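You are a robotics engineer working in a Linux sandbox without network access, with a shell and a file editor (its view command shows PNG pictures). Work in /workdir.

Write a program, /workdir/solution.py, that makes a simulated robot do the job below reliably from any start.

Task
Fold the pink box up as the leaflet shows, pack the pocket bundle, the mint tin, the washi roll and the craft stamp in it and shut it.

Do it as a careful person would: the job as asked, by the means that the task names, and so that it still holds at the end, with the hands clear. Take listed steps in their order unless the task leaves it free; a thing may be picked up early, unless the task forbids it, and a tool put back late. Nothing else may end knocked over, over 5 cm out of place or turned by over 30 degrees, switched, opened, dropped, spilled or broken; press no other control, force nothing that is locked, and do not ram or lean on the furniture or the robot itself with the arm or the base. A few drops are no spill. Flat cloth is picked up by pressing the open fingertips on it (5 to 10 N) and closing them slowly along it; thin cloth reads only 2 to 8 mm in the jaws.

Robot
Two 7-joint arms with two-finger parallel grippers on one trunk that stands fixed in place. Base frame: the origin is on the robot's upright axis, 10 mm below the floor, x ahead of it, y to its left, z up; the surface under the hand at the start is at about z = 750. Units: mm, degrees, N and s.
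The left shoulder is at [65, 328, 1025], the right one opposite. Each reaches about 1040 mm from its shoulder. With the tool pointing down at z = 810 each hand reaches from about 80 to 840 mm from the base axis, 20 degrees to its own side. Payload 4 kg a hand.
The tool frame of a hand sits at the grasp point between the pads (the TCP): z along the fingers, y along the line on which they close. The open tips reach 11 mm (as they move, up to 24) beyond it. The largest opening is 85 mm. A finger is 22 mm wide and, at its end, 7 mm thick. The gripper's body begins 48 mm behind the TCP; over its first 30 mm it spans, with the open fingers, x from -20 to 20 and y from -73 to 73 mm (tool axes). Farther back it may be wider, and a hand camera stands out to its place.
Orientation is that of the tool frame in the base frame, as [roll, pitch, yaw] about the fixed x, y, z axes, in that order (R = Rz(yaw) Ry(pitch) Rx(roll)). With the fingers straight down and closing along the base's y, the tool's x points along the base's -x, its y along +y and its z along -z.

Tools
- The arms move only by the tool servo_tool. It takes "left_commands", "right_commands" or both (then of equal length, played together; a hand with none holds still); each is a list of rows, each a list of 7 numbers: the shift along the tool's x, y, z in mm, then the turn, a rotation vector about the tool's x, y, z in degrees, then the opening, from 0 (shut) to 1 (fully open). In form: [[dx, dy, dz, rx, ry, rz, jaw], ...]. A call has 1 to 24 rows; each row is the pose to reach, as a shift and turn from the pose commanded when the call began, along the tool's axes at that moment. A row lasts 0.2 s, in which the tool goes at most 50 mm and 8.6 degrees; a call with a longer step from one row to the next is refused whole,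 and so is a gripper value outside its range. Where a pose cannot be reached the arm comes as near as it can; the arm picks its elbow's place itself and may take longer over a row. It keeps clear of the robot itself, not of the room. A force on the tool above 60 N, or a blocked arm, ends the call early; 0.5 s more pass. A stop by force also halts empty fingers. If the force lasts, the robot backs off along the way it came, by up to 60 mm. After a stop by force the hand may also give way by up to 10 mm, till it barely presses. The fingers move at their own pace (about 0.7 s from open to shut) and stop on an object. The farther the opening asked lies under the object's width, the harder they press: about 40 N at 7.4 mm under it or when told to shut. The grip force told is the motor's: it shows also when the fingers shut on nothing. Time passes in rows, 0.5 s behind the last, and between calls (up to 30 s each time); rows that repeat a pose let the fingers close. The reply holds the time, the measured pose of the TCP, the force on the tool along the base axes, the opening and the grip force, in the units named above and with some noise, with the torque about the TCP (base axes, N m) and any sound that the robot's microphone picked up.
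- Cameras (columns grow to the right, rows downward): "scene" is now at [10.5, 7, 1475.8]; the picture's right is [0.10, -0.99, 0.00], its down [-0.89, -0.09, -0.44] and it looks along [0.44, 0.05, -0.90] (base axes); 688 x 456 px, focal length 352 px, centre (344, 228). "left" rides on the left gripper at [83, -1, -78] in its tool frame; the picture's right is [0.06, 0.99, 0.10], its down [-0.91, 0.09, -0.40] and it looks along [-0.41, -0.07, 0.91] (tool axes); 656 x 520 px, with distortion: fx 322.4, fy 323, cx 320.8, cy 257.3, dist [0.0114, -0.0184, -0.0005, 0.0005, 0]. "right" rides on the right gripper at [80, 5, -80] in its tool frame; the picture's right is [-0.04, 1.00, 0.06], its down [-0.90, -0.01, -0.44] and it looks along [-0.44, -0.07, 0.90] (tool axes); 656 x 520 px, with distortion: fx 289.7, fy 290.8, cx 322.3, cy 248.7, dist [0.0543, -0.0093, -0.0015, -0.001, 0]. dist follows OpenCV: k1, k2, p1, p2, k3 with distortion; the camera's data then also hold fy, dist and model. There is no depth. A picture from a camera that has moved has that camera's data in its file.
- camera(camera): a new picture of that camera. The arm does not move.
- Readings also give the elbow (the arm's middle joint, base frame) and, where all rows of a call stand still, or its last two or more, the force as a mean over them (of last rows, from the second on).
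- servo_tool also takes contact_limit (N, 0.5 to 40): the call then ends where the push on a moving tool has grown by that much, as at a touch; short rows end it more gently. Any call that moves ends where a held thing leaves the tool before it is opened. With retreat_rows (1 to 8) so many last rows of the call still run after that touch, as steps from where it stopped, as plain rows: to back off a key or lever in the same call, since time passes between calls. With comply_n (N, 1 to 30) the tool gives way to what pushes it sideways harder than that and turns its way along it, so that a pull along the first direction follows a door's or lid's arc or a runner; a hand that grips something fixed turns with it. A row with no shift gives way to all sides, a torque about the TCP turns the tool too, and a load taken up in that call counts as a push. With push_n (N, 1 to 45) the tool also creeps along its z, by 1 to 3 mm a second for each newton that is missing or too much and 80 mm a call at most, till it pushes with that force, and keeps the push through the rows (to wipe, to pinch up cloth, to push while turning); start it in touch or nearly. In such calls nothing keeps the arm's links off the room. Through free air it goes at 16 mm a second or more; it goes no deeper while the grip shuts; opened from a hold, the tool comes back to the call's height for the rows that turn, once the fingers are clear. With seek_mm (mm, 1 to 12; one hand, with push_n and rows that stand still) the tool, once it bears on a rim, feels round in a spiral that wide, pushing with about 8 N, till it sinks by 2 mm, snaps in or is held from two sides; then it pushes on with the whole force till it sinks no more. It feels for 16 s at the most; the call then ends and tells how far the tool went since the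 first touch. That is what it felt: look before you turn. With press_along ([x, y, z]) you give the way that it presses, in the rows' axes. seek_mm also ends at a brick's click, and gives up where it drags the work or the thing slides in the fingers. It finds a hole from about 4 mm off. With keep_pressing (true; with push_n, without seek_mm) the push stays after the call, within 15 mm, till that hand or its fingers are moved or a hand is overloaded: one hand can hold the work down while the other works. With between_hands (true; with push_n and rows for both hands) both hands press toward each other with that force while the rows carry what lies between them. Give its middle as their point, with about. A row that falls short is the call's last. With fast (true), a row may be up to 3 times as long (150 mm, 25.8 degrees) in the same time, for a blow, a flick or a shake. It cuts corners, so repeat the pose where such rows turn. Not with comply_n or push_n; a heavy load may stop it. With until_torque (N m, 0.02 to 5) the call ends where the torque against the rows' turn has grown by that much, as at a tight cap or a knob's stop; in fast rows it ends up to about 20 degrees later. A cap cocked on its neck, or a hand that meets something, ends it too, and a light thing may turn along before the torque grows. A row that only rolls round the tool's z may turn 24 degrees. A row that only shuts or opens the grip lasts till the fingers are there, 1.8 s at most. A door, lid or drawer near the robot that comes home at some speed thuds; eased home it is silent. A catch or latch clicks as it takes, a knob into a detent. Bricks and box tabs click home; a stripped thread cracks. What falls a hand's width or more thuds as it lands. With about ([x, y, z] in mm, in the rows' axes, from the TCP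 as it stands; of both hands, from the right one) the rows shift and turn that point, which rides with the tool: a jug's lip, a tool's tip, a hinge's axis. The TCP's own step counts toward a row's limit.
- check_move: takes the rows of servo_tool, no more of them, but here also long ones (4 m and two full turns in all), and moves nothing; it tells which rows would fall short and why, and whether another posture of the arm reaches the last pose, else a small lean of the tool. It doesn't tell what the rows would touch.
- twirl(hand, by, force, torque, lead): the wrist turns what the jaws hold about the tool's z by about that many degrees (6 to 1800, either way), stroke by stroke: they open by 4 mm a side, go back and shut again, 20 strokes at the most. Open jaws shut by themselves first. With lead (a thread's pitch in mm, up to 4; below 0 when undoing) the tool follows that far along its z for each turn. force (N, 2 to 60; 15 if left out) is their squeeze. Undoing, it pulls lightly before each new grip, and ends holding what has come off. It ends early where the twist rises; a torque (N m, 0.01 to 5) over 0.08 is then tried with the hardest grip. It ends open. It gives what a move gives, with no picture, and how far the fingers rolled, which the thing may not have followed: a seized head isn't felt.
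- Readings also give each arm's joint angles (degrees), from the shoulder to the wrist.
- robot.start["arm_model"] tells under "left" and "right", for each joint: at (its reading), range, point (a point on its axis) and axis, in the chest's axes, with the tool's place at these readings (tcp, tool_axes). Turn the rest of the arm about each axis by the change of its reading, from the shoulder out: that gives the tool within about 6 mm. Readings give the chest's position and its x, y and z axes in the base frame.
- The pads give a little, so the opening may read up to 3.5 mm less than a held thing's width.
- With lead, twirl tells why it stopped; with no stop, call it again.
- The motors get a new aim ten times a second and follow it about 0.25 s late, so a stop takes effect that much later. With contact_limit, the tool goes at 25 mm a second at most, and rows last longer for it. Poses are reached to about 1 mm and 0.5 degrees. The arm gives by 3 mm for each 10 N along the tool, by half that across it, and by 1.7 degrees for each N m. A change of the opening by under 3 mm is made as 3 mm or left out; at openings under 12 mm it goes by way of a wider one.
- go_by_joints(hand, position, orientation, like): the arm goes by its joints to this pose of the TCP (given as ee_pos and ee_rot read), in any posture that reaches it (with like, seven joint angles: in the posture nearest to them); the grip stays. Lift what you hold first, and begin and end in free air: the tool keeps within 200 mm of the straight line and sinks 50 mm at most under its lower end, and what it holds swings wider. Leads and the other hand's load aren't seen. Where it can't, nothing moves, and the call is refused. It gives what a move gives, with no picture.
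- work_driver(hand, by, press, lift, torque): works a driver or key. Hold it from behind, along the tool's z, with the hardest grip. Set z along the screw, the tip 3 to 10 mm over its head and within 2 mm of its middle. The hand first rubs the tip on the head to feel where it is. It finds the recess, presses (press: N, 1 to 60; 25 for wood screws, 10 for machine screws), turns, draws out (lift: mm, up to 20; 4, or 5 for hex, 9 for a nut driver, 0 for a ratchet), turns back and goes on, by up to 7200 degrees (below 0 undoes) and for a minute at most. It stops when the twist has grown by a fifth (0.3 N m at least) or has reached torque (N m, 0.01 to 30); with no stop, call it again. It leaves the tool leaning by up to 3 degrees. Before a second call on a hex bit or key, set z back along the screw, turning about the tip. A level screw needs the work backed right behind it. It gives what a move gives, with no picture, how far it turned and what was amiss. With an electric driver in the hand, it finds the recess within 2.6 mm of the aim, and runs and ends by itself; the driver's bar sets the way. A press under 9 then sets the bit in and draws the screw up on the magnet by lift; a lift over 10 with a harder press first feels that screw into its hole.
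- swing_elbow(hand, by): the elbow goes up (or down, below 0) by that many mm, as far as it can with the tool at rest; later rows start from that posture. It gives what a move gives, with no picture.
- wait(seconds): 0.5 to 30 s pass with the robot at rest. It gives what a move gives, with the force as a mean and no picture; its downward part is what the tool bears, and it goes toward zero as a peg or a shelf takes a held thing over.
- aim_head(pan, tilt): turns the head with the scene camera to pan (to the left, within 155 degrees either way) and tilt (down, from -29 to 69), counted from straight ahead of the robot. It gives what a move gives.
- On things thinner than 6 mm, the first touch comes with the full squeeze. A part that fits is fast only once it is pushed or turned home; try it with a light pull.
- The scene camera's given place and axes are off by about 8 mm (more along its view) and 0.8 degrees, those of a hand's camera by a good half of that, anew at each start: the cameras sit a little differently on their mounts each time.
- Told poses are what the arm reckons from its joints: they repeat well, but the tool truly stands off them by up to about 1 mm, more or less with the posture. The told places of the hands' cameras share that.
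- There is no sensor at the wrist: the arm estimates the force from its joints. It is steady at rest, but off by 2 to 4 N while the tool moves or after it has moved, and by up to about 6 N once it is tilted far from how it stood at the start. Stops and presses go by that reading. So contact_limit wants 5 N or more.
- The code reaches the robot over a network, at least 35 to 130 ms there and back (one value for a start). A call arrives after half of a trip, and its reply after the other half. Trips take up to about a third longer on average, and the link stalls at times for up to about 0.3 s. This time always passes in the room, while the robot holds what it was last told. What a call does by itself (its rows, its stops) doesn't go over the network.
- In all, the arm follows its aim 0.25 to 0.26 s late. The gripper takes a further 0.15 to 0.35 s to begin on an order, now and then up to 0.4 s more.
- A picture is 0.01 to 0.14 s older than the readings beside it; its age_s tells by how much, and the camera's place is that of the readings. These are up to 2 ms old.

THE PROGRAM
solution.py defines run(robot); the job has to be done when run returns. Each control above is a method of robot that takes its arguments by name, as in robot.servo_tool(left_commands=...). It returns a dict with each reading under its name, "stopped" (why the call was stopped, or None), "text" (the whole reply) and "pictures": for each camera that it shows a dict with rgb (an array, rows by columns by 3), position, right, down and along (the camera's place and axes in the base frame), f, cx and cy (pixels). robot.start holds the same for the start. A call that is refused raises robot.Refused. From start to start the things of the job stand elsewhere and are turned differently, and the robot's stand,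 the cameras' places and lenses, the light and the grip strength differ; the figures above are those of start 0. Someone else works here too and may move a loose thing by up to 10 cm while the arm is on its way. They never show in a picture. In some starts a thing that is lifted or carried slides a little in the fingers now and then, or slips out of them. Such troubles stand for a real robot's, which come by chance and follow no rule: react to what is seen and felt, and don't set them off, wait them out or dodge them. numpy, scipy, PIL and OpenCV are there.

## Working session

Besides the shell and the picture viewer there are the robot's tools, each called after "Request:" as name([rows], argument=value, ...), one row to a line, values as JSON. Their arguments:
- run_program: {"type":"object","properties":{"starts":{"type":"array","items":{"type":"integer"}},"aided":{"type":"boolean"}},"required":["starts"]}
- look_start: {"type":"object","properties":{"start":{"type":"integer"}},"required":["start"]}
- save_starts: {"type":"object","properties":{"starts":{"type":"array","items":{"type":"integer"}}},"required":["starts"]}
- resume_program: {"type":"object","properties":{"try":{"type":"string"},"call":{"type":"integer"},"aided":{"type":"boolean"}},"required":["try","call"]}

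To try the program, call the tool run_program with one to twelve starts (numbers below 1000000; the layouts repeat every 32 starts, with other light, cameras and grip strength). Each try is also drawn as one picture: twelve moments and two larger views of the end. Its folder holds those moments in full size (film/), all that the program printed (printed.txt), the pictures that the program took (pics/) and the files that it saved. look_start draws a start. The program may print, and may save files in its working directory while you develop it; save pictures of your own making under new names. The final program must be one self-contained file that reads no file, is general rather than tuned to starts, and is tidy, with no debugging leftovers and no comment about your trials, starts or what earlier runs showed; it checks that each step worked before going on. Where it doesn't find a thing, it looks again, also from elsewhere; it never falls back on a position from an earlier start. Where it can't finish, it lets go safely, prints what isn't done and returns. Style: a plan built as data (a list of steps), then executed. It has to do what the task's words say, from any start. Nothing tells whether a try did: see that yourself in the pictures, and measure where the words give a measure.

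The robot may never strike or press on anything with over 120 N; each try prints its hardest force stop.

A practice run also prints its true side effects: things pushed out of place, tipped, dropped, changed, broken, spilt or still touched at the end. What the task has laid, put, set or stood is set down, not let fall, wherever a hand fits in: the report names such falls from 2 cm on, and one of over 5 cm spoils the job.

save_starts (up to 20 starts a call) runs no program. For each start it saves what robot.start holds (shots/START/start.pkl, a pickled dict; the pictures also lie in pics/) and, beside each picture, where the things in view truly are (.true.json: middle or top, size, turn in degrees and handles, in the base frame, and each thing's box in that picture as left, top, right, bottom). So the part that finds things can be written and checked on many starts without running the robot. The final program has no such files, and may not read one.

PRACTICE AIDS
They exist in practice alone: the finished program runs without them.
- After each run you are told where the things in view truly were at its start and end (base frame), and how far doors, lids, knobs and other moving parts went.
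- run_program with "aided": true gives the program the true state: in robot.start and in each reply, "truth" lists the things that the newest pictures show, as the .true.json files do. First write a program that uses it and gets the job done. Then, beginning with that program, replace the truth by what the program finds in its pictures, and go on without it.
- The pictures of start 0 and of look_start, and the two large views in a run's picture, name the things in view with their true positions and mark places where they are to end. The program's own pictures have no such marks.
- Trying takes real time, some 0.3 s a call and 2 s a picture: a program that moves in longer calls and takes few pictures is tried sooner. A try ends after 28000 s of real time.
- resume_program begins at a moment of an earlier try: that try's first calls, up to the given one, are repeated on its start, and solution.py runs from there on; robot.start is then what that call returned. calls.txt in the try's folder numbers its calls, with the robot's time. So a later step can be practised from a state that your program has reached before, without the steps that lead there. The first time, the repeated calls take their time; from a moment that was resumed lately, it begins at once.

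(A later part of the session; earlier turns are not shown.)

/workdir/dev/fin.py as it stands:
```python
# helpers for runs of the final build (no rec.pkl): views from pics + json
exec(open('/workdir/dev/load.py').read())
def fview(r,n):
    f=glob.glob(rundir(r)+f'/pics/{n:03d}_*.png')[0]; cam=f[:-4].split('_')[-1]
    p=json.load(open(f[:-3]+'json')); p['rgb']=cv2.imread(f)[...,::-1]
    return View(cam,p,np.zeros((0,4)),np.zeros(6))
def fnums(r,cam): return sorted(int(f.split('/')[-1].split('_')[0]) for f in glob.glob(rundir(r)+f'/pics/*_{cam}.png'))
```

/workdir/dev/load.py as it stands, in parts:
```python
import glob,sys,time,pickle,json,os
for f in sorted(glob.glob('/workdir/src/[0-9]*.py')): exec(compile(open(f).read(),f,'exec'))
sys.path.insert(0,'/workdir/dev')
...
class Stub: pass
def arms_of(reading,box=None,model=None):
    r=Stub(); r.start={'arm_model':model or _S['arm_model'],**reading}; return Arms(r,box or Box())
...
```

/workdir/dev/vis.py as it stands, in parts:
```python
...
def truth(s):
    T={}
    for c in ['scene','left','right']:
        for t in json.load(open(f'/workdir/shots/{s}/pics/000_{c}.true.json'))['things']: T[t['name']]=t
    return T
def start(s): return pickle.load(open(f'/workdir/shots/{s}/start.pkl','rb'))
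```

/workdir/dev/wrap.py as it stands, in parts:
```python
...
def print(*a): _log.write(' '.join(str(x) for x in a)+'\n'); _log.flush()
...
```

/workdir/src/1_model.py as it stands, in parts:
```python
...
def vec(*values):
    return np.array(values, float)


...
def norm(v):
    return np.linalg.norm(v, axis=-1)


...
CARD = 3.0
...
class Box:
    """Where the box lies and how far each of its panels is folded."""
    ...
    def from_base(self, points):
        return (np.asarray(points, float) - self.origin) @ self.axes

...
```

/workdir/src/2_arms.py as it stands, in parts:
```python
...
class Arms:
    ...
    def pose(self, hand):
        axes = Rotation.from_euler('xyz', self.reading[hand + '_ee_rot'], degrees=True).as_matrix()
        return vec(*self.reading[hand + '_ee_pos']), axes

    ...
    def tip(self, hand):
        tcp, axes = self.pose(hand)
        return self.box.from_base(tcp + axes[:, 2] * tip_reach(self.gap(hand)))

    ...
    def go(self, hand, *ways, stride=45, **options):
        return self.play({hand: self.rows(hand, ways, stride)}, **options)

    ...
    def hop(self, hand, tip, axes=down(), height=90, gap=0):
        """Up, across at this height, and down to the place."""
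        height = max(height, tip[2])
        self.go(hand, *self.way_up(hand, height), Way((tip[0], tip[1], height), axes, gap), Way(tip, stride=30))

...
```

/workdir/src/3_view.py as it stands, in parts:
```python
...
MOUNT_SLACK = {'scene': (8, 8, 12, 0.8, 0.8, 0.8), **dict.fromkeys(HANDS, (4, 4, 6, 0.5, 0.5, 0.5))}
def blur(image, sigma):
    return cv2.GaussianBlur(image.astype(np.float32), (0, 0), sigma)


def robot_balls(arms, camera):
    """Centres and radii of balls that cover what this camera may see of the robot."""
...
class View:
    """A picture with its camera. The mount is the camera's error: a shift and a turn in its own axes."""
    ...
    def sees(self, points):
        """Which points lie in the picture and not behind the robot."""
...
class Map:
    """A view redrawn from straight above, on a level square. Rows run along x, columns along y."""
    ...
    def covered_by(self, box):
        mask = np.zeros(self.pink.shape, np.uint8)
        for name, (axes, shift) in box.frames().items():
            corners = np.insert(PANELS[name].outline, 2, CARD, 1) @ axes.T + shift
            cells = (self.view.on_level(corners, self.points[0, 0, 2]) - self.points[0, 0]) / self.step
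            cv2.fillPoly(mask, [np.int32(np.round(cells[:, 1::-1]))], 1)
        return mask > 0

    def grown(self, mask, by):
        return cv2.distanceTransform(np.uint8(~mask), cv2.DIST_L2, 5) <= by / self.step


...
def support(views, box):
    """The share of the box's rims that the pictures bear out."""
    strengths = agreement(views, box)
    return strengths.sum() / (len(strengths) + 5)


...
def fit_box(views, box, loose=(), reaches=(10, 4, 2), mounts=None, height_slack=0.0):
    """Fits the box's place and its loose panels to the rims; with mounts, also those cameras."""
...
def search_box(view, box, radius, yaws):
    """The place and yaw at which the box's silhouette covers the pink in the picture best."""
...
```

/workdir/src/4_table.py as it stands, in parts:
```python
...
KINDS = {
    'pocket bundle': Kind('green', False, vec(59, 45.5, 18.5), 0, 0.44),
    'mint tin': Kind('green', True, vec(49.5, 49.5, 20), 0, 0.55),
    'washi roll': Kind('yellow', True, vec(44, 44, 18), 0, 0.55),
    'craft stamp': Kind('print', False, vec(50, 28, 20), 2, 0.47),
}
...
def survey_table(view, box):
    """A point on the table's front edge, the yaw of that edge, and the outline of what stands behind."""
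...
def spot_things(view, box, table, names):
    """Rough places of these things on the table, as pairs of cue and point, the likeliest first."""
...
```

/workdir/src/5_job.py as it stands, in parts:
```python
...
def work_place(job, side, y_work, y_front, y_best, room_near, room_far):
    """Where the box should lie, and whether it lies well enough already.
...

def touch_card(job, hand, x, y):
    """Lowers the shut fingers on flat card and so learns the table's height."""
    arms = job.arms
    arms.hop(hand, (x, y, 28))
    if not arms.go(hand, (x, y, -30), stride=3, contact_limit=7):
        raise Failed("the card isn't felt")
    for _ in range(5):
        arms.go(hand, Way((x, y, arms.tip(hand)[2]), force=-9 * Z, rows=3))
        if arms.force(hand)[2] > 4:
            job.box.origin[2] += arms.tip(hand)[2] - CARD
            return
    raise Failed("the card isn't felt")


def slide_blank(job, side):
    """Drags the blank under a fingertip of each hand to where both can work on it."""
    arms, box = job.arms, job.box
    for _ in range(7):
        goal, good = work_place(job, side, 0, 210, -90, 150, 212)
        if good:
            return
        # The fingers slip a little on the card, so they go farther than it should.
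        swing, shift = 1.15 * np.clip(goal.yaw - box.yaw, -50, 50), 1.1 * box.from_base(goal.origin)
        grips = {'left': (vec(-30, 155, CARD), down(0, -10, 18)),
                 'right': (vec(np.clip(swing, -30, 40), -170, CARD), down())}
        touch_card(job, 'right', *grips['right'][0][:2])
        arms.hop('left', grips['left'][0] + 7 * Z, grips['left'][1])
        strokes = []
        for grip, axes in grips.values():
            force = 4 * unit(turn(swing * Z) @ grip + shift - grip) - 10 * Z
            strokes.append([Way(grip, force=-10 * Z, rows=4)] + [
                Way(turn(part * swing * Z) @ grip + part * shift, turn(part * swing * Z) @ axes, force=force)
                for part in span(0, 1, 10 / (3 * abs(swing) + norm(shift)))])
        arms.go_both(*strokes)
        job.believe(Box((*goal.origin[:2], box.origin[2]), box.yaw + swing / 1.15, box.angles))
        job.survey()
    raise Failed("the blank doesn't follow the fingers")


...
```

View /workdir/v/b.png

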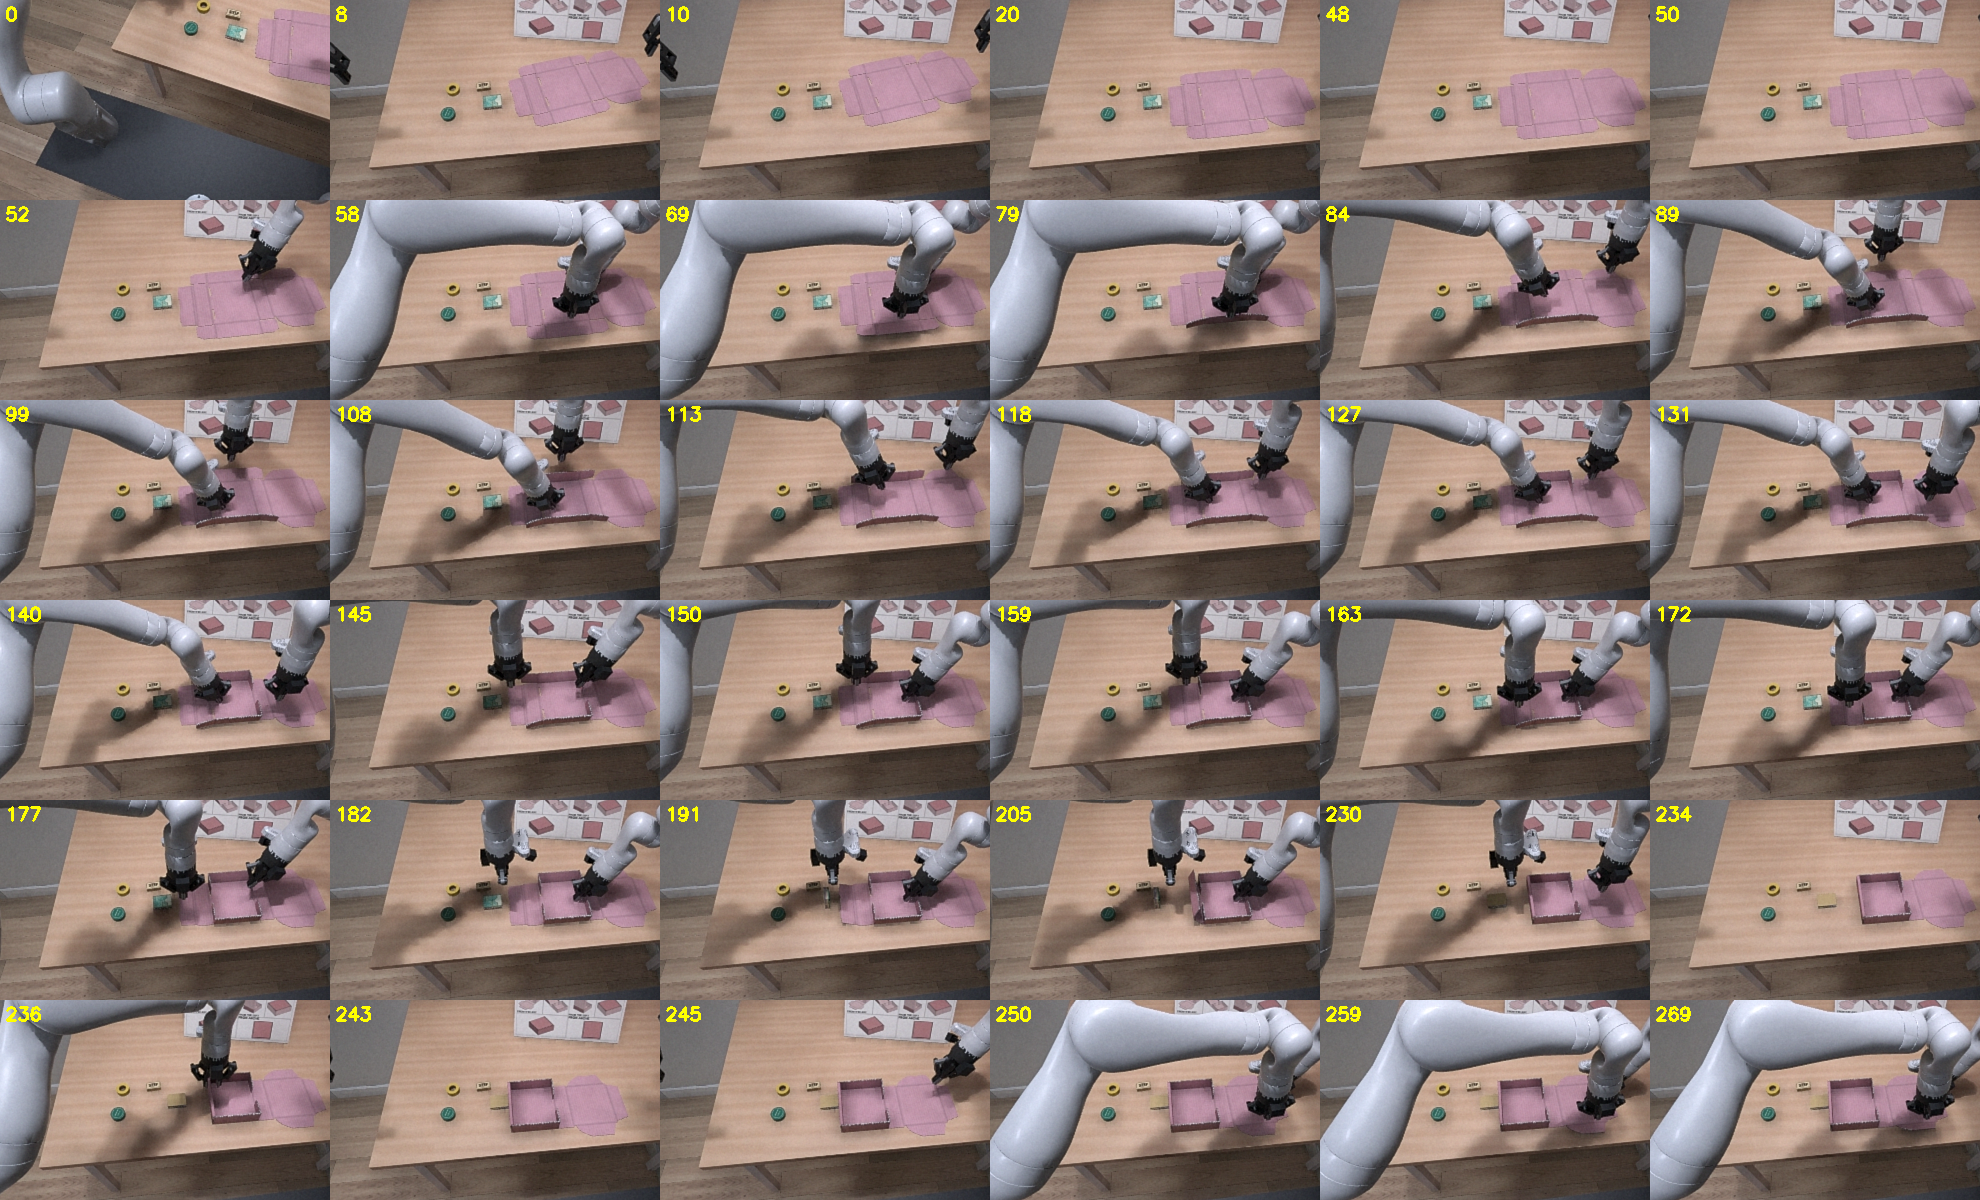

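```bash
cd /workdir && cat > /tmp/a.py <<'E'
exec(open('/workdir/dev/fin.py').read())
for s in range(32):
    S=start(s); T=truth(s)
    t=T['pink box']; c=vec(*t['centre'][:2],t['foot_top_z'][0])
    v=View('scene',S['pictures']['scene'],robot_balls(arms_of(S,model=S['arm_model']),'scene'),np.zeros(6))
    box=fit_box([v],search_box(v,Box(c,t['yaw']-180),60,range(-4,5,2)),height_slack=10,reaches=(20,10,4,2))
    tb=survey_table(v,box)
    j=Stub(); j.box=Box(c,(t['yaw']%360)-180); j.table=tb; j.spots=[(k,vec(*T[k]['centre'])) for k in KINDS if k in T]
    g,good=work_place(j,'near',0,210,-90,150,212)
    print(s,c[:2],round(j.box.yaw),'tbl',round(tb.yaw),'goal',g.origin[:2].round(),good,'start:',*[j.box.from_base(p)[:2].round() for _,p in sorted(j.spots,key=lambda a:a[1][1])[:2]],'goal:',*[g.from_base(p)[:2].round() for _,p in sorted(j.spots,key=lambda a:a[1][1])[:2]],'reach',round(norm(g.origin[:2]-(65,328))))
E
python3 /tmp/a.py
```

```text
0 [475. -96.] -32 tbl 7 goal [420. -94.] False start: [-263.  186.] [-144.  310.] goal: [-34. 301.] [136. 323.] reach 551
1 [ 500. -233.] -5 tbl 0 goal [ 547. -137.] False start: [103. 355.] [ 15. 388.] goal: [ 87. 249.] [  2. 289.] reach 669
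2 [ 463. -190.] -9 tbl 4 goal [ 457. -198.] False start: [-96. 226.] [ 60. 317.] goal: [-37. 249.] [135. 304.] reach 656
3 [ 444. -170.] -3 tbl 1 goal [ 452. -192.] False start: [ 59. 231.] [-27. 233.] goal: [ 68. 249.] [-18. 257.] reach 649
4 [ 409. -300.] 5 tbl 4 goal [ 421. -245.] False start: [140. 301.] [-26. 318.] goal: [120. 249.] [-46. 264.] reach 675
5 [ 615. -256.] 35 tbl 8 goal [ 556. -110.] False start: [141. 379.] [225. 347.] goal: [-11. 249.] [ 79. 259.] reach 659
6 [ 439. -292.] 22 tbl -5 goal [ 439. -213.] False start: [ 84. 325.] [242. 297.] goal: [-67. 249.] [ 87. 296.] reach 658
7 [ 679. -244.] -28 tbl -6 goal [ 619. -142.] False start: [-194.  293.] [-111.  378.] goal: [  0. 249.] [110. 297.] reach 726
8 [ 447. -147.] -7 tbl 0 goal [376. -90.] False start: [-17. 351.] [-133.  341.] goal: [ 97. 293.] [-19. 298.] reach 521
9 [ 515. -243.] 8 tbl 4 goal [ 478. -131.] False start: [110. 356.] [ -8. 407.] goal: [113. 249.] [ -8. 292.] reach 618
10 [ 427. -374.] -35 tbl 5 goal [ 438. -238.] False start: [-255.  286.] [-207.  378.] goal: [-35. 249.] [ 61. 288.] reach 678
11 [ 431. -239.] 8 tbl 4 goal [ 456. -186.] False start: [  1. 301.] [ 78. 303.] goal: [-51. 249.] [ 26. 257.] reach 646
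12 [ 476. -247.] 30 tbl -1 goal [ 449. -194.] False start: [187. 240.] [142. 370.] goal: [ 66. 249.] [-39. 338.] reach 648
13 [ 441. -158.] 0 tbl 0 goal [ 406. -171.] False start: [-73. 236.] [ 19. 277.] goal: [-39. 249.] [ 52. 291.] reach 604
14 [423. -67.] -10 tbl 3 goal [438. -91.] False start: [-53. 244.] [ 61. 278.] goal: [-10. 275.] [109. 281.] reach 561
15 [ 402. -129.] 21 tbl 4 goal [ 455. -151.] False start: [135. 192.] [ 80. 254.] goal: [ 23. 249.] [-46. 292.] reach 618
16 [483. -19.] -14 tbl 6 goal [475. -87.] False start: [-140.  235.] [-17. 276.] goal: [-34. 336.] [ 96. 332.] reach 584
17 [ 408. -230.] -5 tbl 4 goal [ 393. -141.] False start: [-36. 337.] [ 51. 398.] goal: [ 26. 249.] [120. 296.] reach 573
18 [ 416. -175.] -44 tbl -7 goal [ 379. -144.] False start: [-203.  192.] [-134.  316.] goal: [ -8. 249.] [122. 307.] reach 567
19 [ 527. -198.] 8 tbl -1 goal [ 473. -198.] False start: [ -3. 252.] [ 68. 271.] goal: [ 10. 249.] [ 78. 279.] reach 666
20 [ 447. -158.] 10 tbl -1 goal [ 449. -148.] False start: [ -8. 265.] [123. 275.] goal: [-60. 249.] [ 67. 283.] reach 612
21 [ 416. -172.] -3 tbl 3 goal [ 438. -169.] False start: [ 93. 261.] [-64. 295.] goal: [ 98. 249.] [-55. 299.] reach 622
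22 [ 467. -257.] 20 tbl -6 goal [ 449. -159.] False start: [213. 293.] [111. 330.] goal: [ 89. 261.] [-19. 249.] reach 620
23 [ 499. -379.] 18 tbl 1 goal [ 452. -239.] False start: [ 19. 402.] [183. 365.] goal: [-56. 249.] [112. 263.] reach 687
24 [ 439. -307.] 5 tbl 4 goal [ 425. -189.] False start: [ 91. 366.] [-20. 399.] goal: [ 93. 249.] [-19. 281.] reach 630
25 [ 465. -213.] -35 tbl -6 goal [ 437. -173.] False start: [-115.  264.] [-242.  214.] goal: [ 61. 249.] [-73. 268.] reach 624
26 [468.  -2.] 18 tbl 7 goal [450. -90.] False start: [ 35. 233.] [ 95. 236.] goal: [ 17. 320.] [ 75. 335.] reach 568
27 [ 509. -174.] 3 tbl -5 goal [ 444. -189.] False start: [ 96. 216.] [-26. 236.] goal: [128. 249.] [  4. 251.] reach 641
28 [ 444. -238.] -8 tbl 3 goal [ 378. -226.] False start: [-147.  241.] [ 11. 295.] goal: [-34. 249.] [131. 273.] reach 636
29 [ 482. -221.] 8 tbl 5 goal [ 457. -169.] False start: [ 76. 299.] [-25. 317.] goal: [ 80. 249.] [-22. 261.] reach 633
30 [ 578. -211.] 27 tbl 5 goal [ 535. -148.] False start: [ 57. 317.] [150. 286.] goal: [-28. 249.] [ 70. 255.] reach 669
31 [ 349. -284.] -8 tbl -4 goal [ 392. -209.] False start: [117. 337.] [-53. 332.] goal: [104. 249.] [-66. 257.] reach 629
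```

```bash
cd /workdir && grep -ln "def touch_card" src/*.py && python3 - <<'E'
import glob
f=[f for f in glob.glob('/workdir/src/[0-9]*.py') if 'def touch_card' in open(f).read()][0]
s=open(f).read()
def rep(a,b):
    global s
    assert s.count(a)==1,a
    s=s.replace(a,b)
rep('''    """Lowers the shut fingers on flat card and so learns the table's height."""
    arms = job.arms
    arms.hop(hand, (x, y, 28))
    if not arms.go(hand, (x, y, -30), stride=3, contact_limit=7):''','''    """Lowers the shut fingers on flat card and so learns the height of the table and of the head's camera."""
    arms = job.arms
    arms.hop(hand, (x, y, 36))
    if not arms.go(hand, (x, y, -60), stride=3, contact_limit=7):''')
rep('''            job.box.origin[2] += arms.tip(hand)[2] - CARD
            return''','''            higher = (arms.tip(hand)[2] - CARD) * Z
            job.box.origin += higher
            job.mounts['scene'][:3] += higher @ job.views[0].axes
            return''')
rep("work_place(job, side, 0, 210, -90, 150, 212)","work_place(job, side, 0, 230, -90, 150, 212)")
rep("vec(-30, 155, CARD)","vec(-30, 148, CARD)")
open(f,'w').write(s)
E
sed -n 70,140p dev/wrap.py; cat dev/L; df -h /workdir | tail -1
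```

```text
src/5_job.py
        if norm((t.origin-s.box.origin)[:2])>(4 if s.mounts['left'].any() else 35): s.box.origin[:2]=t.origin[:2]; s.box.yaw=t.yaw; print('  CHEAT pose')
        for n in p:
            if abs(t.angles[n]-s.box.angles[n])>6 and n in r['fresh']: s.box.angles[n]=t.angles[n]; print('  CHEAT',n)
        x=[s.box.angles[n] for n in p]
    return x
Job.look=look
_see=see_things
def see_things(view,box,table,place):
    f=_see(view,box,table,place); REC[-1]['place']=place; T=REC[-1]['T']
    print(f'  thing #{view.n} at',fmt(box.from_base(place)[:2]),*[f"{n.split()[1]} {t.support:.2f}"+(fmt((t.centre-T[n]['centre'])[:2]) if n in T else '@'+fmt(box.from_base(t.centre)[:2])) for n,t in f.items()]); return f
_still=still_there
def still_there(view,kind,thing):
    x=_still(view,kind,thing); REC[-1]['still2']=tuple(thing)
    if not x: print('not there:',view.n)
    return x
_tum=see_tumbled
def see_tumbled(views,box,table,kind,place,others):
    t0=time.time(); t=_tum(views,box,table,kind,place,others); n=[k for k in KINDS if KINDS[k] is kind][0]; T=REC[-1]['T'].get(n)
    REC.append(dict(kind='tumbled',views=[v.n for v in views],name=n,place=place,others=[tuple(o) for o in others],box=vars(box.folded({})),T=REC[-1]['T']))
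    if t is None: print(f'3D #{views[-1].n} {n.split()[1]} none'); return t
    print(f'3D #{views[-1].n} {n.split()[1]} s{t.support:.0f}',fmt(box.from_base(t.centre)),f'tilt{np.degrees(np.arccos(min(1,abs(t.axes[2,2])))):.0f}'+(f"/{T.get('tilt')} e{fmt(t.centre-T['centre'])}" if T else ''),f'{time.time()-t0:.0f}s'); return t
_cg=choose_grip
def choose_grip(job,name,thing):
    g=_cg(job,name,thing); print(f'  grip cost {g.cost:.0f} w{g.width:.0f} gap{g.way.gap:.0f} pitch{g.pitch} fits{int(g.fits)}',fmt(g.way.tip),'y',fmt(g.way.axes[:,1],2)); return g
_mt=cv2.matchTemplate
def _mt2(a,b,m):
    x=_mt(a,b,m)
    if m==cv2.TM_CCOEFF_NORMED: print('  lid print',round(float(x[10:15,10:15].max()),2),round(float(x.max()),2),cv2.minMaxLoc(x)[3])
    return x
cv2.matchTemplate=_mt2
def run(robot):
    P=Proxy(robot); first=0
    if STATE:
        st=pickle.loads(base64.b64decode(STATE)); first=st['step']; P.n=st['n']; P.start={**st['reading'],'arm_model':st['model']}
    job=P.job=Job(P)
    if STATE:
        job.believe(Box(**st['box'])); job.arms.aim=st['aim']; vars(job).update(st['job']); job.table=st['table'] and Table(*st['table'])
        job.views=[job.view('scene')]; job.things={k:Solid(*v) for k,v in st.get('things',{}).items()}
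    ST={}
    def wrap(i,f):
        def g(job,*a):
            ST.setdefault(i,pickle.dumps(dict(step=i,things={k:tuple(v) for k,v in job.things.items()},n=P.n,reading={k:v for k,v in job.arms.reading.items() if k not in('pictures','truth')},model=job.arms.model,box=vars(job.box),aim=job.arms.aim,table=job.table and (*job.table[:2],job.table[2][::5].astype('f4')),job={k:v for k,v in vars(job).items() if k not in('robot','box','arms','views','table','things')})))
            print(f'== {i} {f.__name__}',*a,cmp(job)); f(job,*a)
        return g
    try: carry_out(job,[(t,wrap(i,f),*a) for i,(t,f,*a) in enumerate(PLAN)][first:LAST])
    except Exception: print('CRASH',traceback.format_exc())
    print('== end',cmp(job,PANELS))
    pickle.dump(dict(rec=REC,states=ST),open('rec.pkl','wb'))
#!/bin/bash
# L run[.start] [from-step [to-step]] : detail ; L -s run[.start]... : summary ; L -f run : failures and notes only
dirs(){ r=${1%%.*}; s='*'; [[ $1 == *.* ]] && s=${1##*.}; ls -dv /workdir/runs/$(printf %03d $r)_start$s; }
if [ "$1" = -s ]; then shift; for r in "$@"; do for d in $(dirs $r); do echo "--- ${d##*/}"; grep -v '^    \.\|^done' $d/log.txt | sed 's/^\(== [0-9][^#]*\)#.*/\1/' | cut -c1-170; done; done
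elif [ "$1" = -f ]; then shift; for r in "$@"; do for d in $(dirs $r); do echo "--- ${d##*/}"; awk '/^== [0-9]/{k=$2;next} /^    \.|^done|^  look|^== end|^  thing|heard: click/{next} {print k": "$0}' $d/log.txt | cut -c1-150; done; done
else d=$(dirs $1); awk -v a=${2:-0} -v b=${3:-${2:-99}} '/^== [0-9]/{k=$2} k>=a&&k<=b' $d/log.txt | cut -c1-170; fi
/dev/vda        252G   11G   71G  14% /
```

Request:
save_starts(starts=[1000,1001,1002,1003,1004,1005,1006,1007,1008,1009,1010,1011,1012,1013,1014,1015,1016,1017,1018,1019])

```text
shots/1000: start.pkl, pics/000_scene.true.json, pics/000_right.true.json, pics/000_left.true.json
shots/1001: start.pkl, pics/000_scene.true.json, pics/000_right.true.json, pics/000_left.true.json
shots/1002: start.pkl, pics/000_scene.true.json, pics/000_right.true.json, pics/000_left.true.json
shots/1003: start.pkl, pics/000_scene.true.json, pics/000_right.true.json, pics/000_left.true.json
shots/1004: start.pkl, pics/000_scene.true.json, pics/000_right.true.json, pics/000_left.true.json
shots/1005: start.pkl, pics/000_scene.true.json, pics/000_right.true.json, pics/000_left.true.json
shots/1006: start.pkl, pics/000_scene.true.json, pics/000_right.true.json, pics/000_left.true.json
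shots/1007: start.pkl, pics/000_scene.true.json, pics/000_right.true.json, pics/000_left.true.json
shots/1008: start.pkl, pics/000_scene.true.json, pics/000_right.true.json, pics/000_left.true.json
shots/1009: start.pkl, pics/000_scene.true.json, pics/000_right.true.json, pics/000_left.true.json
shots/1010: start.pkl, pics/000_scene.true.json, pics/000_right.true.json, pics/000_left.true.json
shots/1011: start.pkl, pics/000_scene.true.json, pics/000_right.true.json, pics/000_left.true.json
shots/1012: start.pkl, pics/000_scene.true.json, pics/000_right.true.json, pics/000_left.true.json
shots/1013: start.pkl, pics/000_scene.true.json, pics/000_right.true.json, pics/000_left.true.json
shots/1014: start.pkl, pics/000_scene.true.json, pics/000_right.true.json, pics/000_left.true.json
shots/1015: start.pkl, pics/000_scene.true.json, pics/000_right.true.json, pics/000_left.true.json
shots/1016: start.pkl, pics/000_scene.true.json, pics/000_right.true.json, pics/000_left.true.json
shots/1017: start.pkl, pics/000_scene.true.json, pics/000_right.true.json, pics/000_left.true.json
shots/1018: start.pkl, pics/000_scene.true.json, pics/000_right.true.json, pics/000_left.true.json
shots/1019: start.pkl, pics/000_scene.true.json, pics/000_right.true.json, pics/000_left.true.json
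```

Request:
save_starts(starts=[1020,1021,1022,1023,1024,1025,1026,1027,1028,1029,1030,1031,1032,1033,1034,1035,1036,1037,1038,1039])

```text
shots/1020: start.pkl, pics/000_scene.true.json, pics/000_right.true.json, pics/000_left.true.json
shots/1021: start.pkl, pics/000_scene.true.json, pics/000_right.true.json, pics/000_left.true.json
shots/1022: start.pkl, pics/000_scene.true.json, pics/000_right.true.json, pics/000_left.true.json
shots/1023: start.pkl, pics/000_scene.true.json, pics/000_right.true.json, pics/000_left.true.json
shots/1024: start.pkl, pics/000_scene.true.json, pics/000_right.true.json, pics/000_left.true.json
shots/1025: start.pkl, pics/000_scene.true.json, pics/000_right.true.json, pics/000_left.true.json
shots/1026: start.pkl, pics/000_scene.true.json, pics/000_right.true.json, pics/000_left.true.json
shots/1027: start.pkl, pics/000_scene.true.json, pics/000_right.true.json, pics/000_left.true.json
shots/1028: start.pkl, pics/000_scene.true.json, pics/000_right.true.json, pics/000_left.true.json
shots/1029: start.pkl, pics/000_scene.true.json, pics/000_right.true.json, pics/000_left.true.json
shots/1030: start.pkl, pics/000_scene.true.json, pics/000_right.true.json, pics/000_left.true.json
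shots/1031: start.pkl, pics/000_scene.true.json, pics/000_right.true.json, pics/000_left.true.json
shots/1032: start.pkl, pics/000_scene.true.json, pics/000_right.true.json, pics/000_left.true.json
shots/1033: start.pkl, pics/000_scene.true.json, pics/000_right.true.json, pics/000_left.true.json
shots/1034: start.pkl, pics/000_scene.true.json, pics/000_right.true.json, pics/000_left.true.json
shots/1035: start.pkl, pics/000_scene.true.json, pics/000_right.true.json, pics/000_left.true.json
shots/1036: start.pkl, pics/000_scene.true.json, pics/000_right.true.json, pics/000_left.true.json
shots/1037: start.pkl, pics/000_scene.true.json, pics/000_right.true.json, pics/000_left.true.json
shots/1038: start.pkl, pics/000_scene.true.json, pics/000_right.true.json, pics/000_left.true.json
shots/1039: start.pkl, pics/000_scene.true.json, pics/000_right.true.json, pics/000_left.true.json
```

Request:
save_starts(starts=[1040,1041,1042,1043,1044,1045,1046,1047,1048,1049,1050,1051,1052,1053,1054,1055,1056,1057,1058,1059])

```text
shots/1040: start.pkl, pics/000_scene.true.json, pics/000_right.true.json, pics/000_left.true.json
shots/1041: start.pkl, pics/000_scene.true.json, pics/000_right.true.json, pics/000_left.true.json
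shots/1042: start.pkl, pics/000_scene.true.json, pics/000_right.true.json, pics/000_left.true.json
shots/1043: start.pkl, pics/000_scene.true.json, pics/000_right.true.json, pics/000_left.true.json
shots/1044: start.pkl, pics/000_scene.true.json, pics/000_right.true.json, pics/000_left.true.json
shots/1045: start.pkl, pics/000_scene.true.json, pics/000_right.true.json, pics/000_left.true.json
shots/1046: start.pkl, pics/000_scene.true.json, pics/000_right.true.json, pics/000_left.true.json
shots/1047: start.pkl, pics/000_scene.true.json, pics/000_right.true.json, pics/000_left.true.json
shots/1048: start.pkl, pics/000_scene.true.json, pics/000_right.true.json, pics/000_left.true.json
shots/1049: start.pkl, pics/000_scene.true.json, pics/000_right.true.json, pics/000_left.true.json
shots/1050: start.pkl, pics/000_scene.true.json, pics/000_right.true.json, pics/000_left.true.json
shots/1051: start.pkl, pics/000_scene.true.json, pics/000_right.true.json, pics/000_left.true.json
shots/1052: start.pkl, pics/000_scene.true.json, pics/000_right.true.json, pics/000_left.true.json
shots/1053: start.pkl, pics/000_scene.true.json, pics/000_right.true.json, pics/000_left.true.json
shots/1054: start.pkl, pics/000_scene.true.json, pics/000_right.true.json, pics/000_left.true.json
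shots/1055: start.pkl, pics/000_scene.true.json, pics/000_right.true.json, pics/000_left.true.json
shots/1056: start.pkl, pics/000_scene.true.json, pics/000_right.true.json, pics/000_left.true.json
shots/1057: start.pkl, pics/000_scene.true.json, pics/000_right.true.json, pics/000_left.true.json
shots/1058: start.pkl, pics/000_scene.true.json, pics/000_right.true.json, pics/000_left.true.json
shots/1059: start.pkl, pics/000_scene.true.json, pics/000_right.true.json, pics/000_left.true.json
```

Request:
save_starts(starts=[1060,1061,1062,1063,1064,1065,1066,1067,1068,1069,1070,1071,1072,1073,1074,1075,1076,1077,1078,1079])

```text
shots/1060: start.pkl, pics/000_scene.true.json, pics/000_right.true.json, pics/000_left.true.json
shots/1061: start.pkl, pics/000_scene.true.json, pics/000_right.true.json, pics/000_left.true.json
shots/1062: start.pkl, pics/000_scene.true.json, pics/000_right.true.json, pics/000_left.true.json
shots/1063: start.pkl, pics/000_scene.true.json, pics/000_right.true.json, pics/000_left.true.json
shots/1064: start.pkl, pics/000_scene.true.json, pics/000_right.true.json, pics/000_left.true.json
shots/1065: start.pkl, pics/000_scene.true.json, pics/000_right.true.json, pics/000_left.true.json
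shots/1066: start.pkl, pics/000_scene.true.json, pics/000_right.true.json, pics/000_left.true.json
shots/1067: start.pkl, pics/000_scene.true.json, pics/000_right.true.json, pics/000_left.true.json
shots/1068: start.pkl, pics/000_scene.true.json, pics/000_right.true.json, pics/000_left.true.json
shots/1069: start.pkl, pics/000_scene.true.json, pics/000_right.true.json, pics/000_left.true.json
shots/1070: start.pkl, pics/000_scene.true.json, pics/000_right.true.json, pics/000_left.true.json
shots/1071: start.pkl, pics/000_scene.true.json, pics/000_right.true.json, pics/000_left.true.json
shots/1072: start.pkl, pics/000_scene.true.json, pics/000_right.true.json, pics/000_left.true.json
shots/1073: start.pkl, pics/000_scene.true.json, pics/000_right.true.json, pics/000_left.true.json
shots/1074: start.pkl, pics/000_scene.true.json, pics/000_right.true.json, pics/000_left.true.json
shots/1075: start.pkl, pics/000_scene.true.json, pics/000_right.true.json, pics/000_left.true.json
shots/1076: start.pkl, pics/000_scene.true.json, pics/000_right.true.json, pics/000_left.true.json
shots/1077: start.pkl, pics/000_scene.true.json, pics/000_right.true.json, pics/000_left.true.json
shots/1078: start.pkl, pics/000_scene.true.json, pics/000_right.true.json, pics/000_left.true.json
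shots/1079: start.pkl, pics/000_scene.true.json, pics/000_right.true.json, pics/000_left.true.json
```

Request:
save_starts(starts=[1080,1081,1082,1083,1084,1085,1086,1087,1088,1089,1090,1091,1092,1093,1094,1095,1096,1097,1098,1099])

```text
shots/1080: start.pkl, pics/000_scene.true.json, pics/000_right.true.json, pics/000_left.true.json
shots/1081: start.pkl, pics/000_scene.true.json, pics/000_right.true.json, pics/000_left.true.json
shots/1082: start.pkl, pics/000_scene.true.json, pics/000_right.true.json, pics/000_left.true.json
shots/1083: start.pkl, pics/000_scene.true.json, pics/000_right.true.json, pics/000_left.true.json
shots/1084: start.pkl, pics/000_scene.true.json, pics/000_right.true.json, pics/000_left.true.json
shots/1085: start.pkl, pics/000_scene.true.json, pics/000_right.true.json, pics/000_left.true.json
shots/1086: start.pkl, pics/000_scene.true.json, pics/000_right.true.json, pics/000_left.true.json
shots/1087: start.pkl, pics/000_scene.true.json, pics/000_right.true.json, pics/000_left.true.json
shots/1088: start.pkl, pics/000_scene.true.json, pics/000_right.true.json, pics/000_left.true.json
shots/1089: start.pkl, pics/000_scene.true.json, pics/000_right.true.json, pics/000_left.true.json
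shots/1090: start.pkl, pics/000_scene.true.json, pics/000_right.true.json, pics/000_left.true.json
shots/1091: start.pkl, pics/000_scene.true.json, pics/000_right.true.json, pics/000_left.true.json
shots/1092: start.pkl, pics/000_scene.true.json, pics/000_right.true.json, pics/000_left.true.json
shots/1093: start.pkl, pics/000_scene.true.json, pics/000_right.true.json, pics/000_left.true.json
shots/1094: start.pkl, pics/000_scene.true.json, pics/000_right.true.json, pics/000_left.true.json
shots/1095: start.pkl, pics/000_scene.true.json, pics/000_right.true.json, pics/000_left.true.json
shots/1096: start.pkl, pics/000_scene.true.json, pics/000_right.true.json, pics/000_left.true.json
shots/1097: start.pkl, pics/000_scene.true.json, pics/000_right.true.json, pics/000_left.true.json
shots/1098: start.pkl, pics/000_scene.true.json, pics/000_right.true.json, pics/000_left.true.json
shots/1099: start.pkl, pics/000_scene.true.json, pics/000_right.true.json, pics/000_left.true.json
```

Request:
save_starts(starts=[1100,1101,1102,1103,1104,1105,1106,1107,1108,1109,1110,1111,1112,1113,1114,1115,1116,1117,1118,1119])

```text
shots/1100: start.pkl, pics/000_scene.true.json, pics/000_right.true.json, pics/000_left.true.json
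shots/1101: start.pkl, pics/000_scene.true.json, pics/000_right.true.json, pics/000_left.true.json
shots/1102: start.pkl, pics/000_scene.true.json, pics/000_right.true.json, pics/000_left.true.json
shots/1103: start.pkl, pics/000_scene.true.json, pics/000_right.true.json, pics/000_left.true.json
shots/1104: start.pkl, pics/000_scene.true.json, pics/000_right.true.json, pics/000_left.true.json
shots/1105: start.pkl, pics/000_scene.true.json, pics/000_right.true.json, pics/000_left.true.json
shots/1106: start.pkl, pics/000_scene.true.json, pics/000_right.true.json, pics/000_left.true.json
shots/1107: start.pkl, pics/000_scene.true.json, pics/000_right.true.json, pics/000_left.true.json
shots/1108: start.pkl, pics/000_scene.true.json, pics/000_right.true.json, pics/000_left.true.json
shots/1109: start.pkl, pics/000_scene.true.json, pics/000_right.true.json, pics/000_left.true.json
shots/1110: start.pkl, pics/000_scene.true.json, pics/000_right.true.json, pics/000_left.true.json
shots/1111: start.pkl, pics/000_scene.true.json, pics/000_right.true.json, pics/000_left.true.json
shots/1112: start.pkl, pics/000_scene.true.json, pics/000_right.true.json, pics/000_left.true.json
shots/1113: start.pkl, pics/000_scene.true.json, pics/000_right.true.json, pics/000_left.true.json
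shots/1114: start.pkl, pics/000_scene.true.json, pics/000_right.true.json, pics/000_left.true.json
shots/1115: start.pkl, pics/000_scene.true.json, pics/000_right.true.json, pics/000_left.true.json
shots/1116: start.pkl, pics/000_scene.true.json, pics/000_right.true.json, pics/000_left.true.json
shots/1117: start.pkl, pics/000_scene.true.json, pics/000_right.true.json, pics/000_left.true.json
shots/1118: start.pkl, pics/000_scene.true.json, pics/000_right.true.json, pics/000_left.true.json
shots/1119: start.pkl, pics/000_scene.true.json, pics/000_right.true.json, pics/000_left.true.json
```

Request:
save_starts(starts=[1120,1121,1122,1123,1124,1125,1126,1127,1128,1129,1130,1131,1132,1133,1134,1135,1136,1137,1138,1139])

```text
shots/1120: start.pkl, pics/000_scene.true.json, pics/000_right.true.json, pics/000_left.true.json
shots/1121: start.pkl, pics/000_scene.true.json, pics/000_right.true.json, pics/000_left.true.json
shots/1122: start.pkl, pics/000_scene.true.json, pics/000_right.true.json, pics/000_left.true.json
shots/1123: start.pkl, pics/000_scene.true.json, pics/000_right.true.json, pics/000_left.true.json
shots/1124: start.pkl, pics/000_scene.true.json, pics/000_right.true.json, pics/000_left.true.json
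shots/1125: start.pkl, pics/000_scene.true.json, pics/000_right.true.json, pics/000_left.true.json
shots/1126: start.pkl, pics/000_scene.true.json, pics/000_right.true.json, pics/000_left.true.json
shots/1127: start.pkl, pics/000_scene.true.json, pics/000_right.true.json, pics/000_left.true.json
shots/1128: start.pkl, pics/000_scene.true.json, pics/000_right.true.json, pics/000_left.true.json
shots/1129: start.pkl, pics/000_scene.true.json, pics/000_right.true.json, pics/000_left.true.json
shots/1130: start.pkl, pics/000_scene.true.json, pics/000_right.true.json, pics/000_left.true.json
shots/1131: start.pkl, pics/000_scene.true.json, pics/000_right.true.json, pics/000_left.true.json
shots/1132: start.pkl, pics/000_scene.true.json, pics/000_right.true.json, pics/000_left.true.json
shots/1133: start.pkl, pics/000_scene.true.json, pics/000_right.true.json, pics/000_left.true.json
shots/1134: start.pkl, pics/000_scene.true.json, pics/000_right.true.json, pics/000_left.true.json
shots/1135: start.pkl, pics/000_scene.true.json, pics/000_right.true.json, pics/000_left.true.json
shots/1136: start.pkl, pics/000_scene.true.json, pics/000_right.true.json, pics/000_left.true.json
shots/1137: start.pkl, pics/000_scene.true.json, pics/000_right.true.json, pics/000_left.true.json
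shots/1138: start.pkl, pics/000_scene.true.json, pics/000_right.true.json, pics/000_left.true.json
shots/1139: start.pkl, pics/000_scene.true.json, pics/000_right.true.json, pics/000_left.true.json
```

Request:
save_starts(starts=[1140,1141,1142,1143,1144,1145,1146,1147,1148,1149,1150,1151,1152,1153,1154,1155,1156,1157,1158,1159])

```text
shots/1140: start.pkl, pics/000_scene.true.json, pics/000_right.true.json, pics/000_left.true.json
shots/1141: start.pkl, pics/000_scene.true.json, pics/000_right.true.json, pics/000_left.true.json
shots/1142: start.pkl, pics/000_scene.true.json, pics/000_right.true.json, pics/000_left.true.json
shots/1143: start.pkl, pics/000_scene.true.json, pics/000_right.true.json, pics/000_left.true.json
shots/1144: start.pkl, pics/000_scene.true.json, pics/000_right.true.json, pics/000_left.true.json
shots/1145: start.pkl, pics/000_scene.true.json, pics/000_right.true.json, pics/000_left.true.json
shots/1146: start.pkl, pics/000_scene.true.json, pics/000_right.true.json, pics/000_left.true.json
shots/1147: start.pkl, pics/000_scene.true.json, pics/000_right.true.json, pics/000_left.true.json
shots/1148: start.pkl, pics/000_scene.true.json, pics/000_right.true.json, pics/000_left.true.json
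shots/1149: start.pkl, pics/000_scene.true.json, pics/000_right.true.json, pics/000_left.true.json
shots/1150: start.pkl, pics/000_scene.true.json, pics/000_right.true.json, pics/000_left.true.json
shots/1151: start.pkl, pics/000_scene.true.json, pics/000_right.true.json, pics/000_left.true.json
shots/1152: start.pkl, pics/000_scene.true.json, pics/000_right.true.json, pics/000_left.true.json
shots/1153: start.pkl, pics/000_scene.true.json, pics/000_right.true.json, pics/000_left.true.json
shots/1154: start.pkl, pics/000_scene.true.json, pics/000_right.true.json, pics/000_left.true.json
shots/1155: start.pkl, pics/000_scene.true.json, pics/000_right.true.json, pics/000_left.true.json
shots/1156: start.pkl, pics/000_scene.true.json, pics/000_right.true.json, pics/000_left.true.json
shots/1157: start.pkl, pics/000_scene.true.json, pics/000_right.true.json, pics/000_left.true.json
shots/1158: start.pkl, pics/000_scene.true.json, pics/000_right.true.json, pics/000_left.true.json
shots/1159: start.pkl, pics/000_scene.true.json, pics/000_right.true.json, pics/000_left.true.json
```

```bash
cd /workdir && cat > dev/tails.py <<'E'
exec(open('/workdir/dev/fin.py').read())
out={}
for s in range(1000,1160):
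    S=start(s); T=truth(s); o={}
    A=arms_of(S,model=S['arm_model'])
    t=T['pink box']; c=vec(*t['centre'][:2],t['foot_top_z'][0])
    v=View('scene',S['pictures']['scene'],robot_balls(A,'scene'),np.zeros(6))
    box=fit_box([v],search_box(v,Box(c,t['yaw']%360-180),60,range(-4,5,2)),height_slack=10,reaches=(20,10,4,2))
    o['ex'],o['ey'],o['ez']=box.origin-c; o['support']=support([v],box)
    tb=survey_table(v,box); sp=spot_things(v,box,tb,list(KINDS))
    o['spot']=max([min([norm((p-vec(*T[k]['centre'])-(box.origin-c))[:2]) for _,p in sp]+[200]) for k in KINDS if k in T and v.sees(vec(*T[k]['centre'])+np.array([[0,0,0],[45,0,0],[-45,0,0],[0,45,0],[0,-45,0]])).all()]+[0])
    ch=Map(v,box.origin,400,4); card=ch.covered_by(box); ring=ch.grown(card,60)&~ch.grown(card,12)&ch.seen
    o['contrast']=np.median(ch.pink[card&ch.seen])-np.median(ch.pink[ring])
    o['tblpink']=np.median(ch.pink[ring]); col=np.median(ch.colour[ring],0); o['tblyellow']=col[1]-col[2]; o['tblgreen']=col[1]-col[0]
    o['cardmax']=np.exp(np.median(ch.colour[card&ch.seen],0)).max()-8
    for cam in MOUNT_SLACK:
        p=S['pictures'][cam]; g=p['rgb'].astype('f4').mean(-1); k=cam[0]
        o[k+'_bright']=np.percentile(g,80); o[k+'_f']=p['f']
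        o[k+'_noise']=np.median(abs(g-blur(g,1)))/np.median(g)*100
        gr=lambda x:np.percentile(np.hypot(*np.gradient(x)),99.7)
        o[k+'_sharp']=gr(blur(g,.6))/gr(blur(g,2.5))
        if cam!='scene':
            tcp,ax=A.pose(cam); q=(vec(*p['position'])-tcp)@ax; a=vec(*p['along'])@ax
            o[k+'_x'],o[k+'_y'],o[k+'_z']=q; o[k+'_pitch']=np.degrees(np.arcsin(-a[0])); o[k+'_pan']=np.degrees(np.arcsin(a[1]))
    for k in KINDS:
        if k in T: o[k]=T[k]['size'][0]; o['tilt']=max(o.get('tilt',0),T[k]['tilt'])
    out[s]=o
pickle.dump(out,open('dev/tails.pkl','wb'))
for k in out[1000]:
    L=sorted((o[k],s) for s,o in out.items() if k in o)
    print(k,'med %.2f'%L[len(L)//2][0],'lo',*[f'{s}:{x:.2f}' for x,s in L[:3]],'hi',*[f'{s}:{x:.2f}' for x,s in L[-3:]])
E
timeout 570 python3 dev/tails.py
```

```text
ex med -0.03 lo 1084:-29.20 1099:-16.17 1063:-15.70 hi 1043:20.52 1092:22.97 1108:23.02
ey med 2.38 lo 1088:-15.05 1050:-14.07 1059:-13.48 hi 1151:20.38 1011:20.95 1044:28.72
ez med 1.67 lo 1085:-26.34 1044:-22.97 1139:-21.59 hi 1025:22.17 1080:22.44 1126:23.46
support med 0.97 lo 1130:0.94 1002:0.95 1093:0.95 hi 1017:0.97 1038:0.97 1074:0.97
spot med 21.78 lo 1052:11.18 1010:11.63 1042:13.04 hi 1048:104.24 1111:124.86 1134:128.81
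contrast med 0.41 lo 1141:0.18 1139:0.19 1062:0.20 hi 1098:0.67 1131:0.67 1003:0.70
tblpink med -0.18 lo 1131:-0.55 1003:-0.48 1008:-0.47 hi 1110:0.03 1126:0.04 1012:0.04
tblyellow med 0.26 lo 1110:0.07 1116:0.08 1031:0.08 hi 1057:0.54 1003:0.55 1131:0.62
tblgreen med -0.15 lo 1012:-0.35 1126:-0.33 1073:-0.31 hi 1103:-0.04 1076:0.01 1156:0.03
cardmax med 143.90 lo 1149:105.79 1120:107.22 1103:108.24 hi 1051:197.03 1022:198.36 1084:213.48
s_bright med 118.33 lo 1086:83.00 1149:87.67 1057:91.00 hi 1093:151.67 1084:154.67 1110:162.67
s_f med 299.40 lo 1084:257.60 1028:258.10 1118:259.80 hi 1122:356.50 1019:357.00 1069:357.70
s_noise med 0.95 lo 1152:0.48 1099:0.50 1082:0.51 hi 1067:1.74 1086:1.79 1009:1.94
s_sharp med 3.11 lo 1015:2.39 1130:2.47 1045:2.55 hi 1109:3.82 1151:3.88 1002:3.89
l_bright med 134.00 lo 1150:87.67 1048:94.33 1103:99.67 hi 1157:187.33 1084:191.67 1026:202.00
l_f med 294.30 lo 1036:246.90 1064:250.40 1011:251.20 hi 1157:333.20 1106:334.30 1092:335.50
l_noise med 0.72 lo 1137:0.33 1126:0.33 1074:0.35 hi 1116:1.34 1031:1.59 1150:1.76
l_sharp med 2.35 lo 1088:1.82 1145:1.82 1059:1.87 hi 1067:2.96 1151:2.97 1120:3.01
l_x med 79.56 lo 1080:74.00 1111:74.20 1132:74.69 hi 1067:85.93 1106:86.10 1032:86.46
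l_y med 0.02 lo 1125:-6.31 1075:-6.00 1014:-5.93 hi 1128:6.27 1108:6.34 1066:6.54
l_z med -79.10 lo 1106:-82.80 1031:-82.75 1052:-82.40 hi 1096:-75.50 1060:-75.50 1080:-75.40
l_pitch med 25.39 lo 1043:20.75 1003:20.81 1104:20.85 hi 1046:30.43 1125:30.43 1153:30.45
l_pan med 0.60 lo 1099:-3.79 1101:-3.78 1156:-3.69 hi 1065:3.93 1002:3.95 1090:4.02
r_bright med 134.00 lo 1122:97.67 1098:104.67 1048:105.00 hi 1157:181.33 1051:183.00 1088:191.33
r_f med 293.80 lo 1105:243.40 1078:247.60 1141:248.60 hi 1006:334.20 1037:340.30 1013:344.90
r_noise med 0.65 lo 1032:0.33 1060:0.34 1139:0.34 hi 1086:1.38 1150:1.40 1099:1.40
r_sharp med 2.36 lo 1047:1.78 1058:1.79 1080:1.80 hi 1131:2.91 1029:2.95 1042:3.03
r_x med 78.27 lo 1071:73.30 1053:73.40 1150:73.48 hi 1142:85.00 1092:85.20 1049:85.30
r_y med -0.80 lo 1071:-7.20 1037:-7.00 1041:-6.74 hi 1030:5.43 1089:5.47 1138:5.64
r_z med -77.93 lo 1041:-82.10 1046:-82.00 1022:-81.90 hi 1028:-74.90 1100:-74.76 1012:-74.70
r_pitch med 24.66 lo 1048:20.40 1134:20.43 1047:20.54 hi 1088:30.26 1091:30.33 1110:30.36
r_pan med 0.16 lo 1128:-3.86 1119:-3.77 1123:-3.77 hi 1155:3.96 1121:3.98 1097:3.99
pocket bundle med 60.00 lo 1030:55.00 1062:55.00 1094:55.00 hi 1145:63.00 1150:63.00 1154:63.00
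tilt med 0.00 lo 1000:0.00 1001:0.00 1002:0.00 hi 1157:0.00 1158:0.00 1159:0.00
mint tin med 50.00 lo 1019:46.00 1051:46.00 1083:46.00 hi 1122:53.00 1146:53.00 1154:53.00
washi roll med 42.00 lo 1006:41.00 1012:41.00 1013:41.00 hi 1079:48.00 1111:48.00 1143:48.00
craft stamp med 50.00 lo 1000:50.00 1001:50.00 1002:50.00 hi 1157:50.00 1158:50.00 1159:50.00
```

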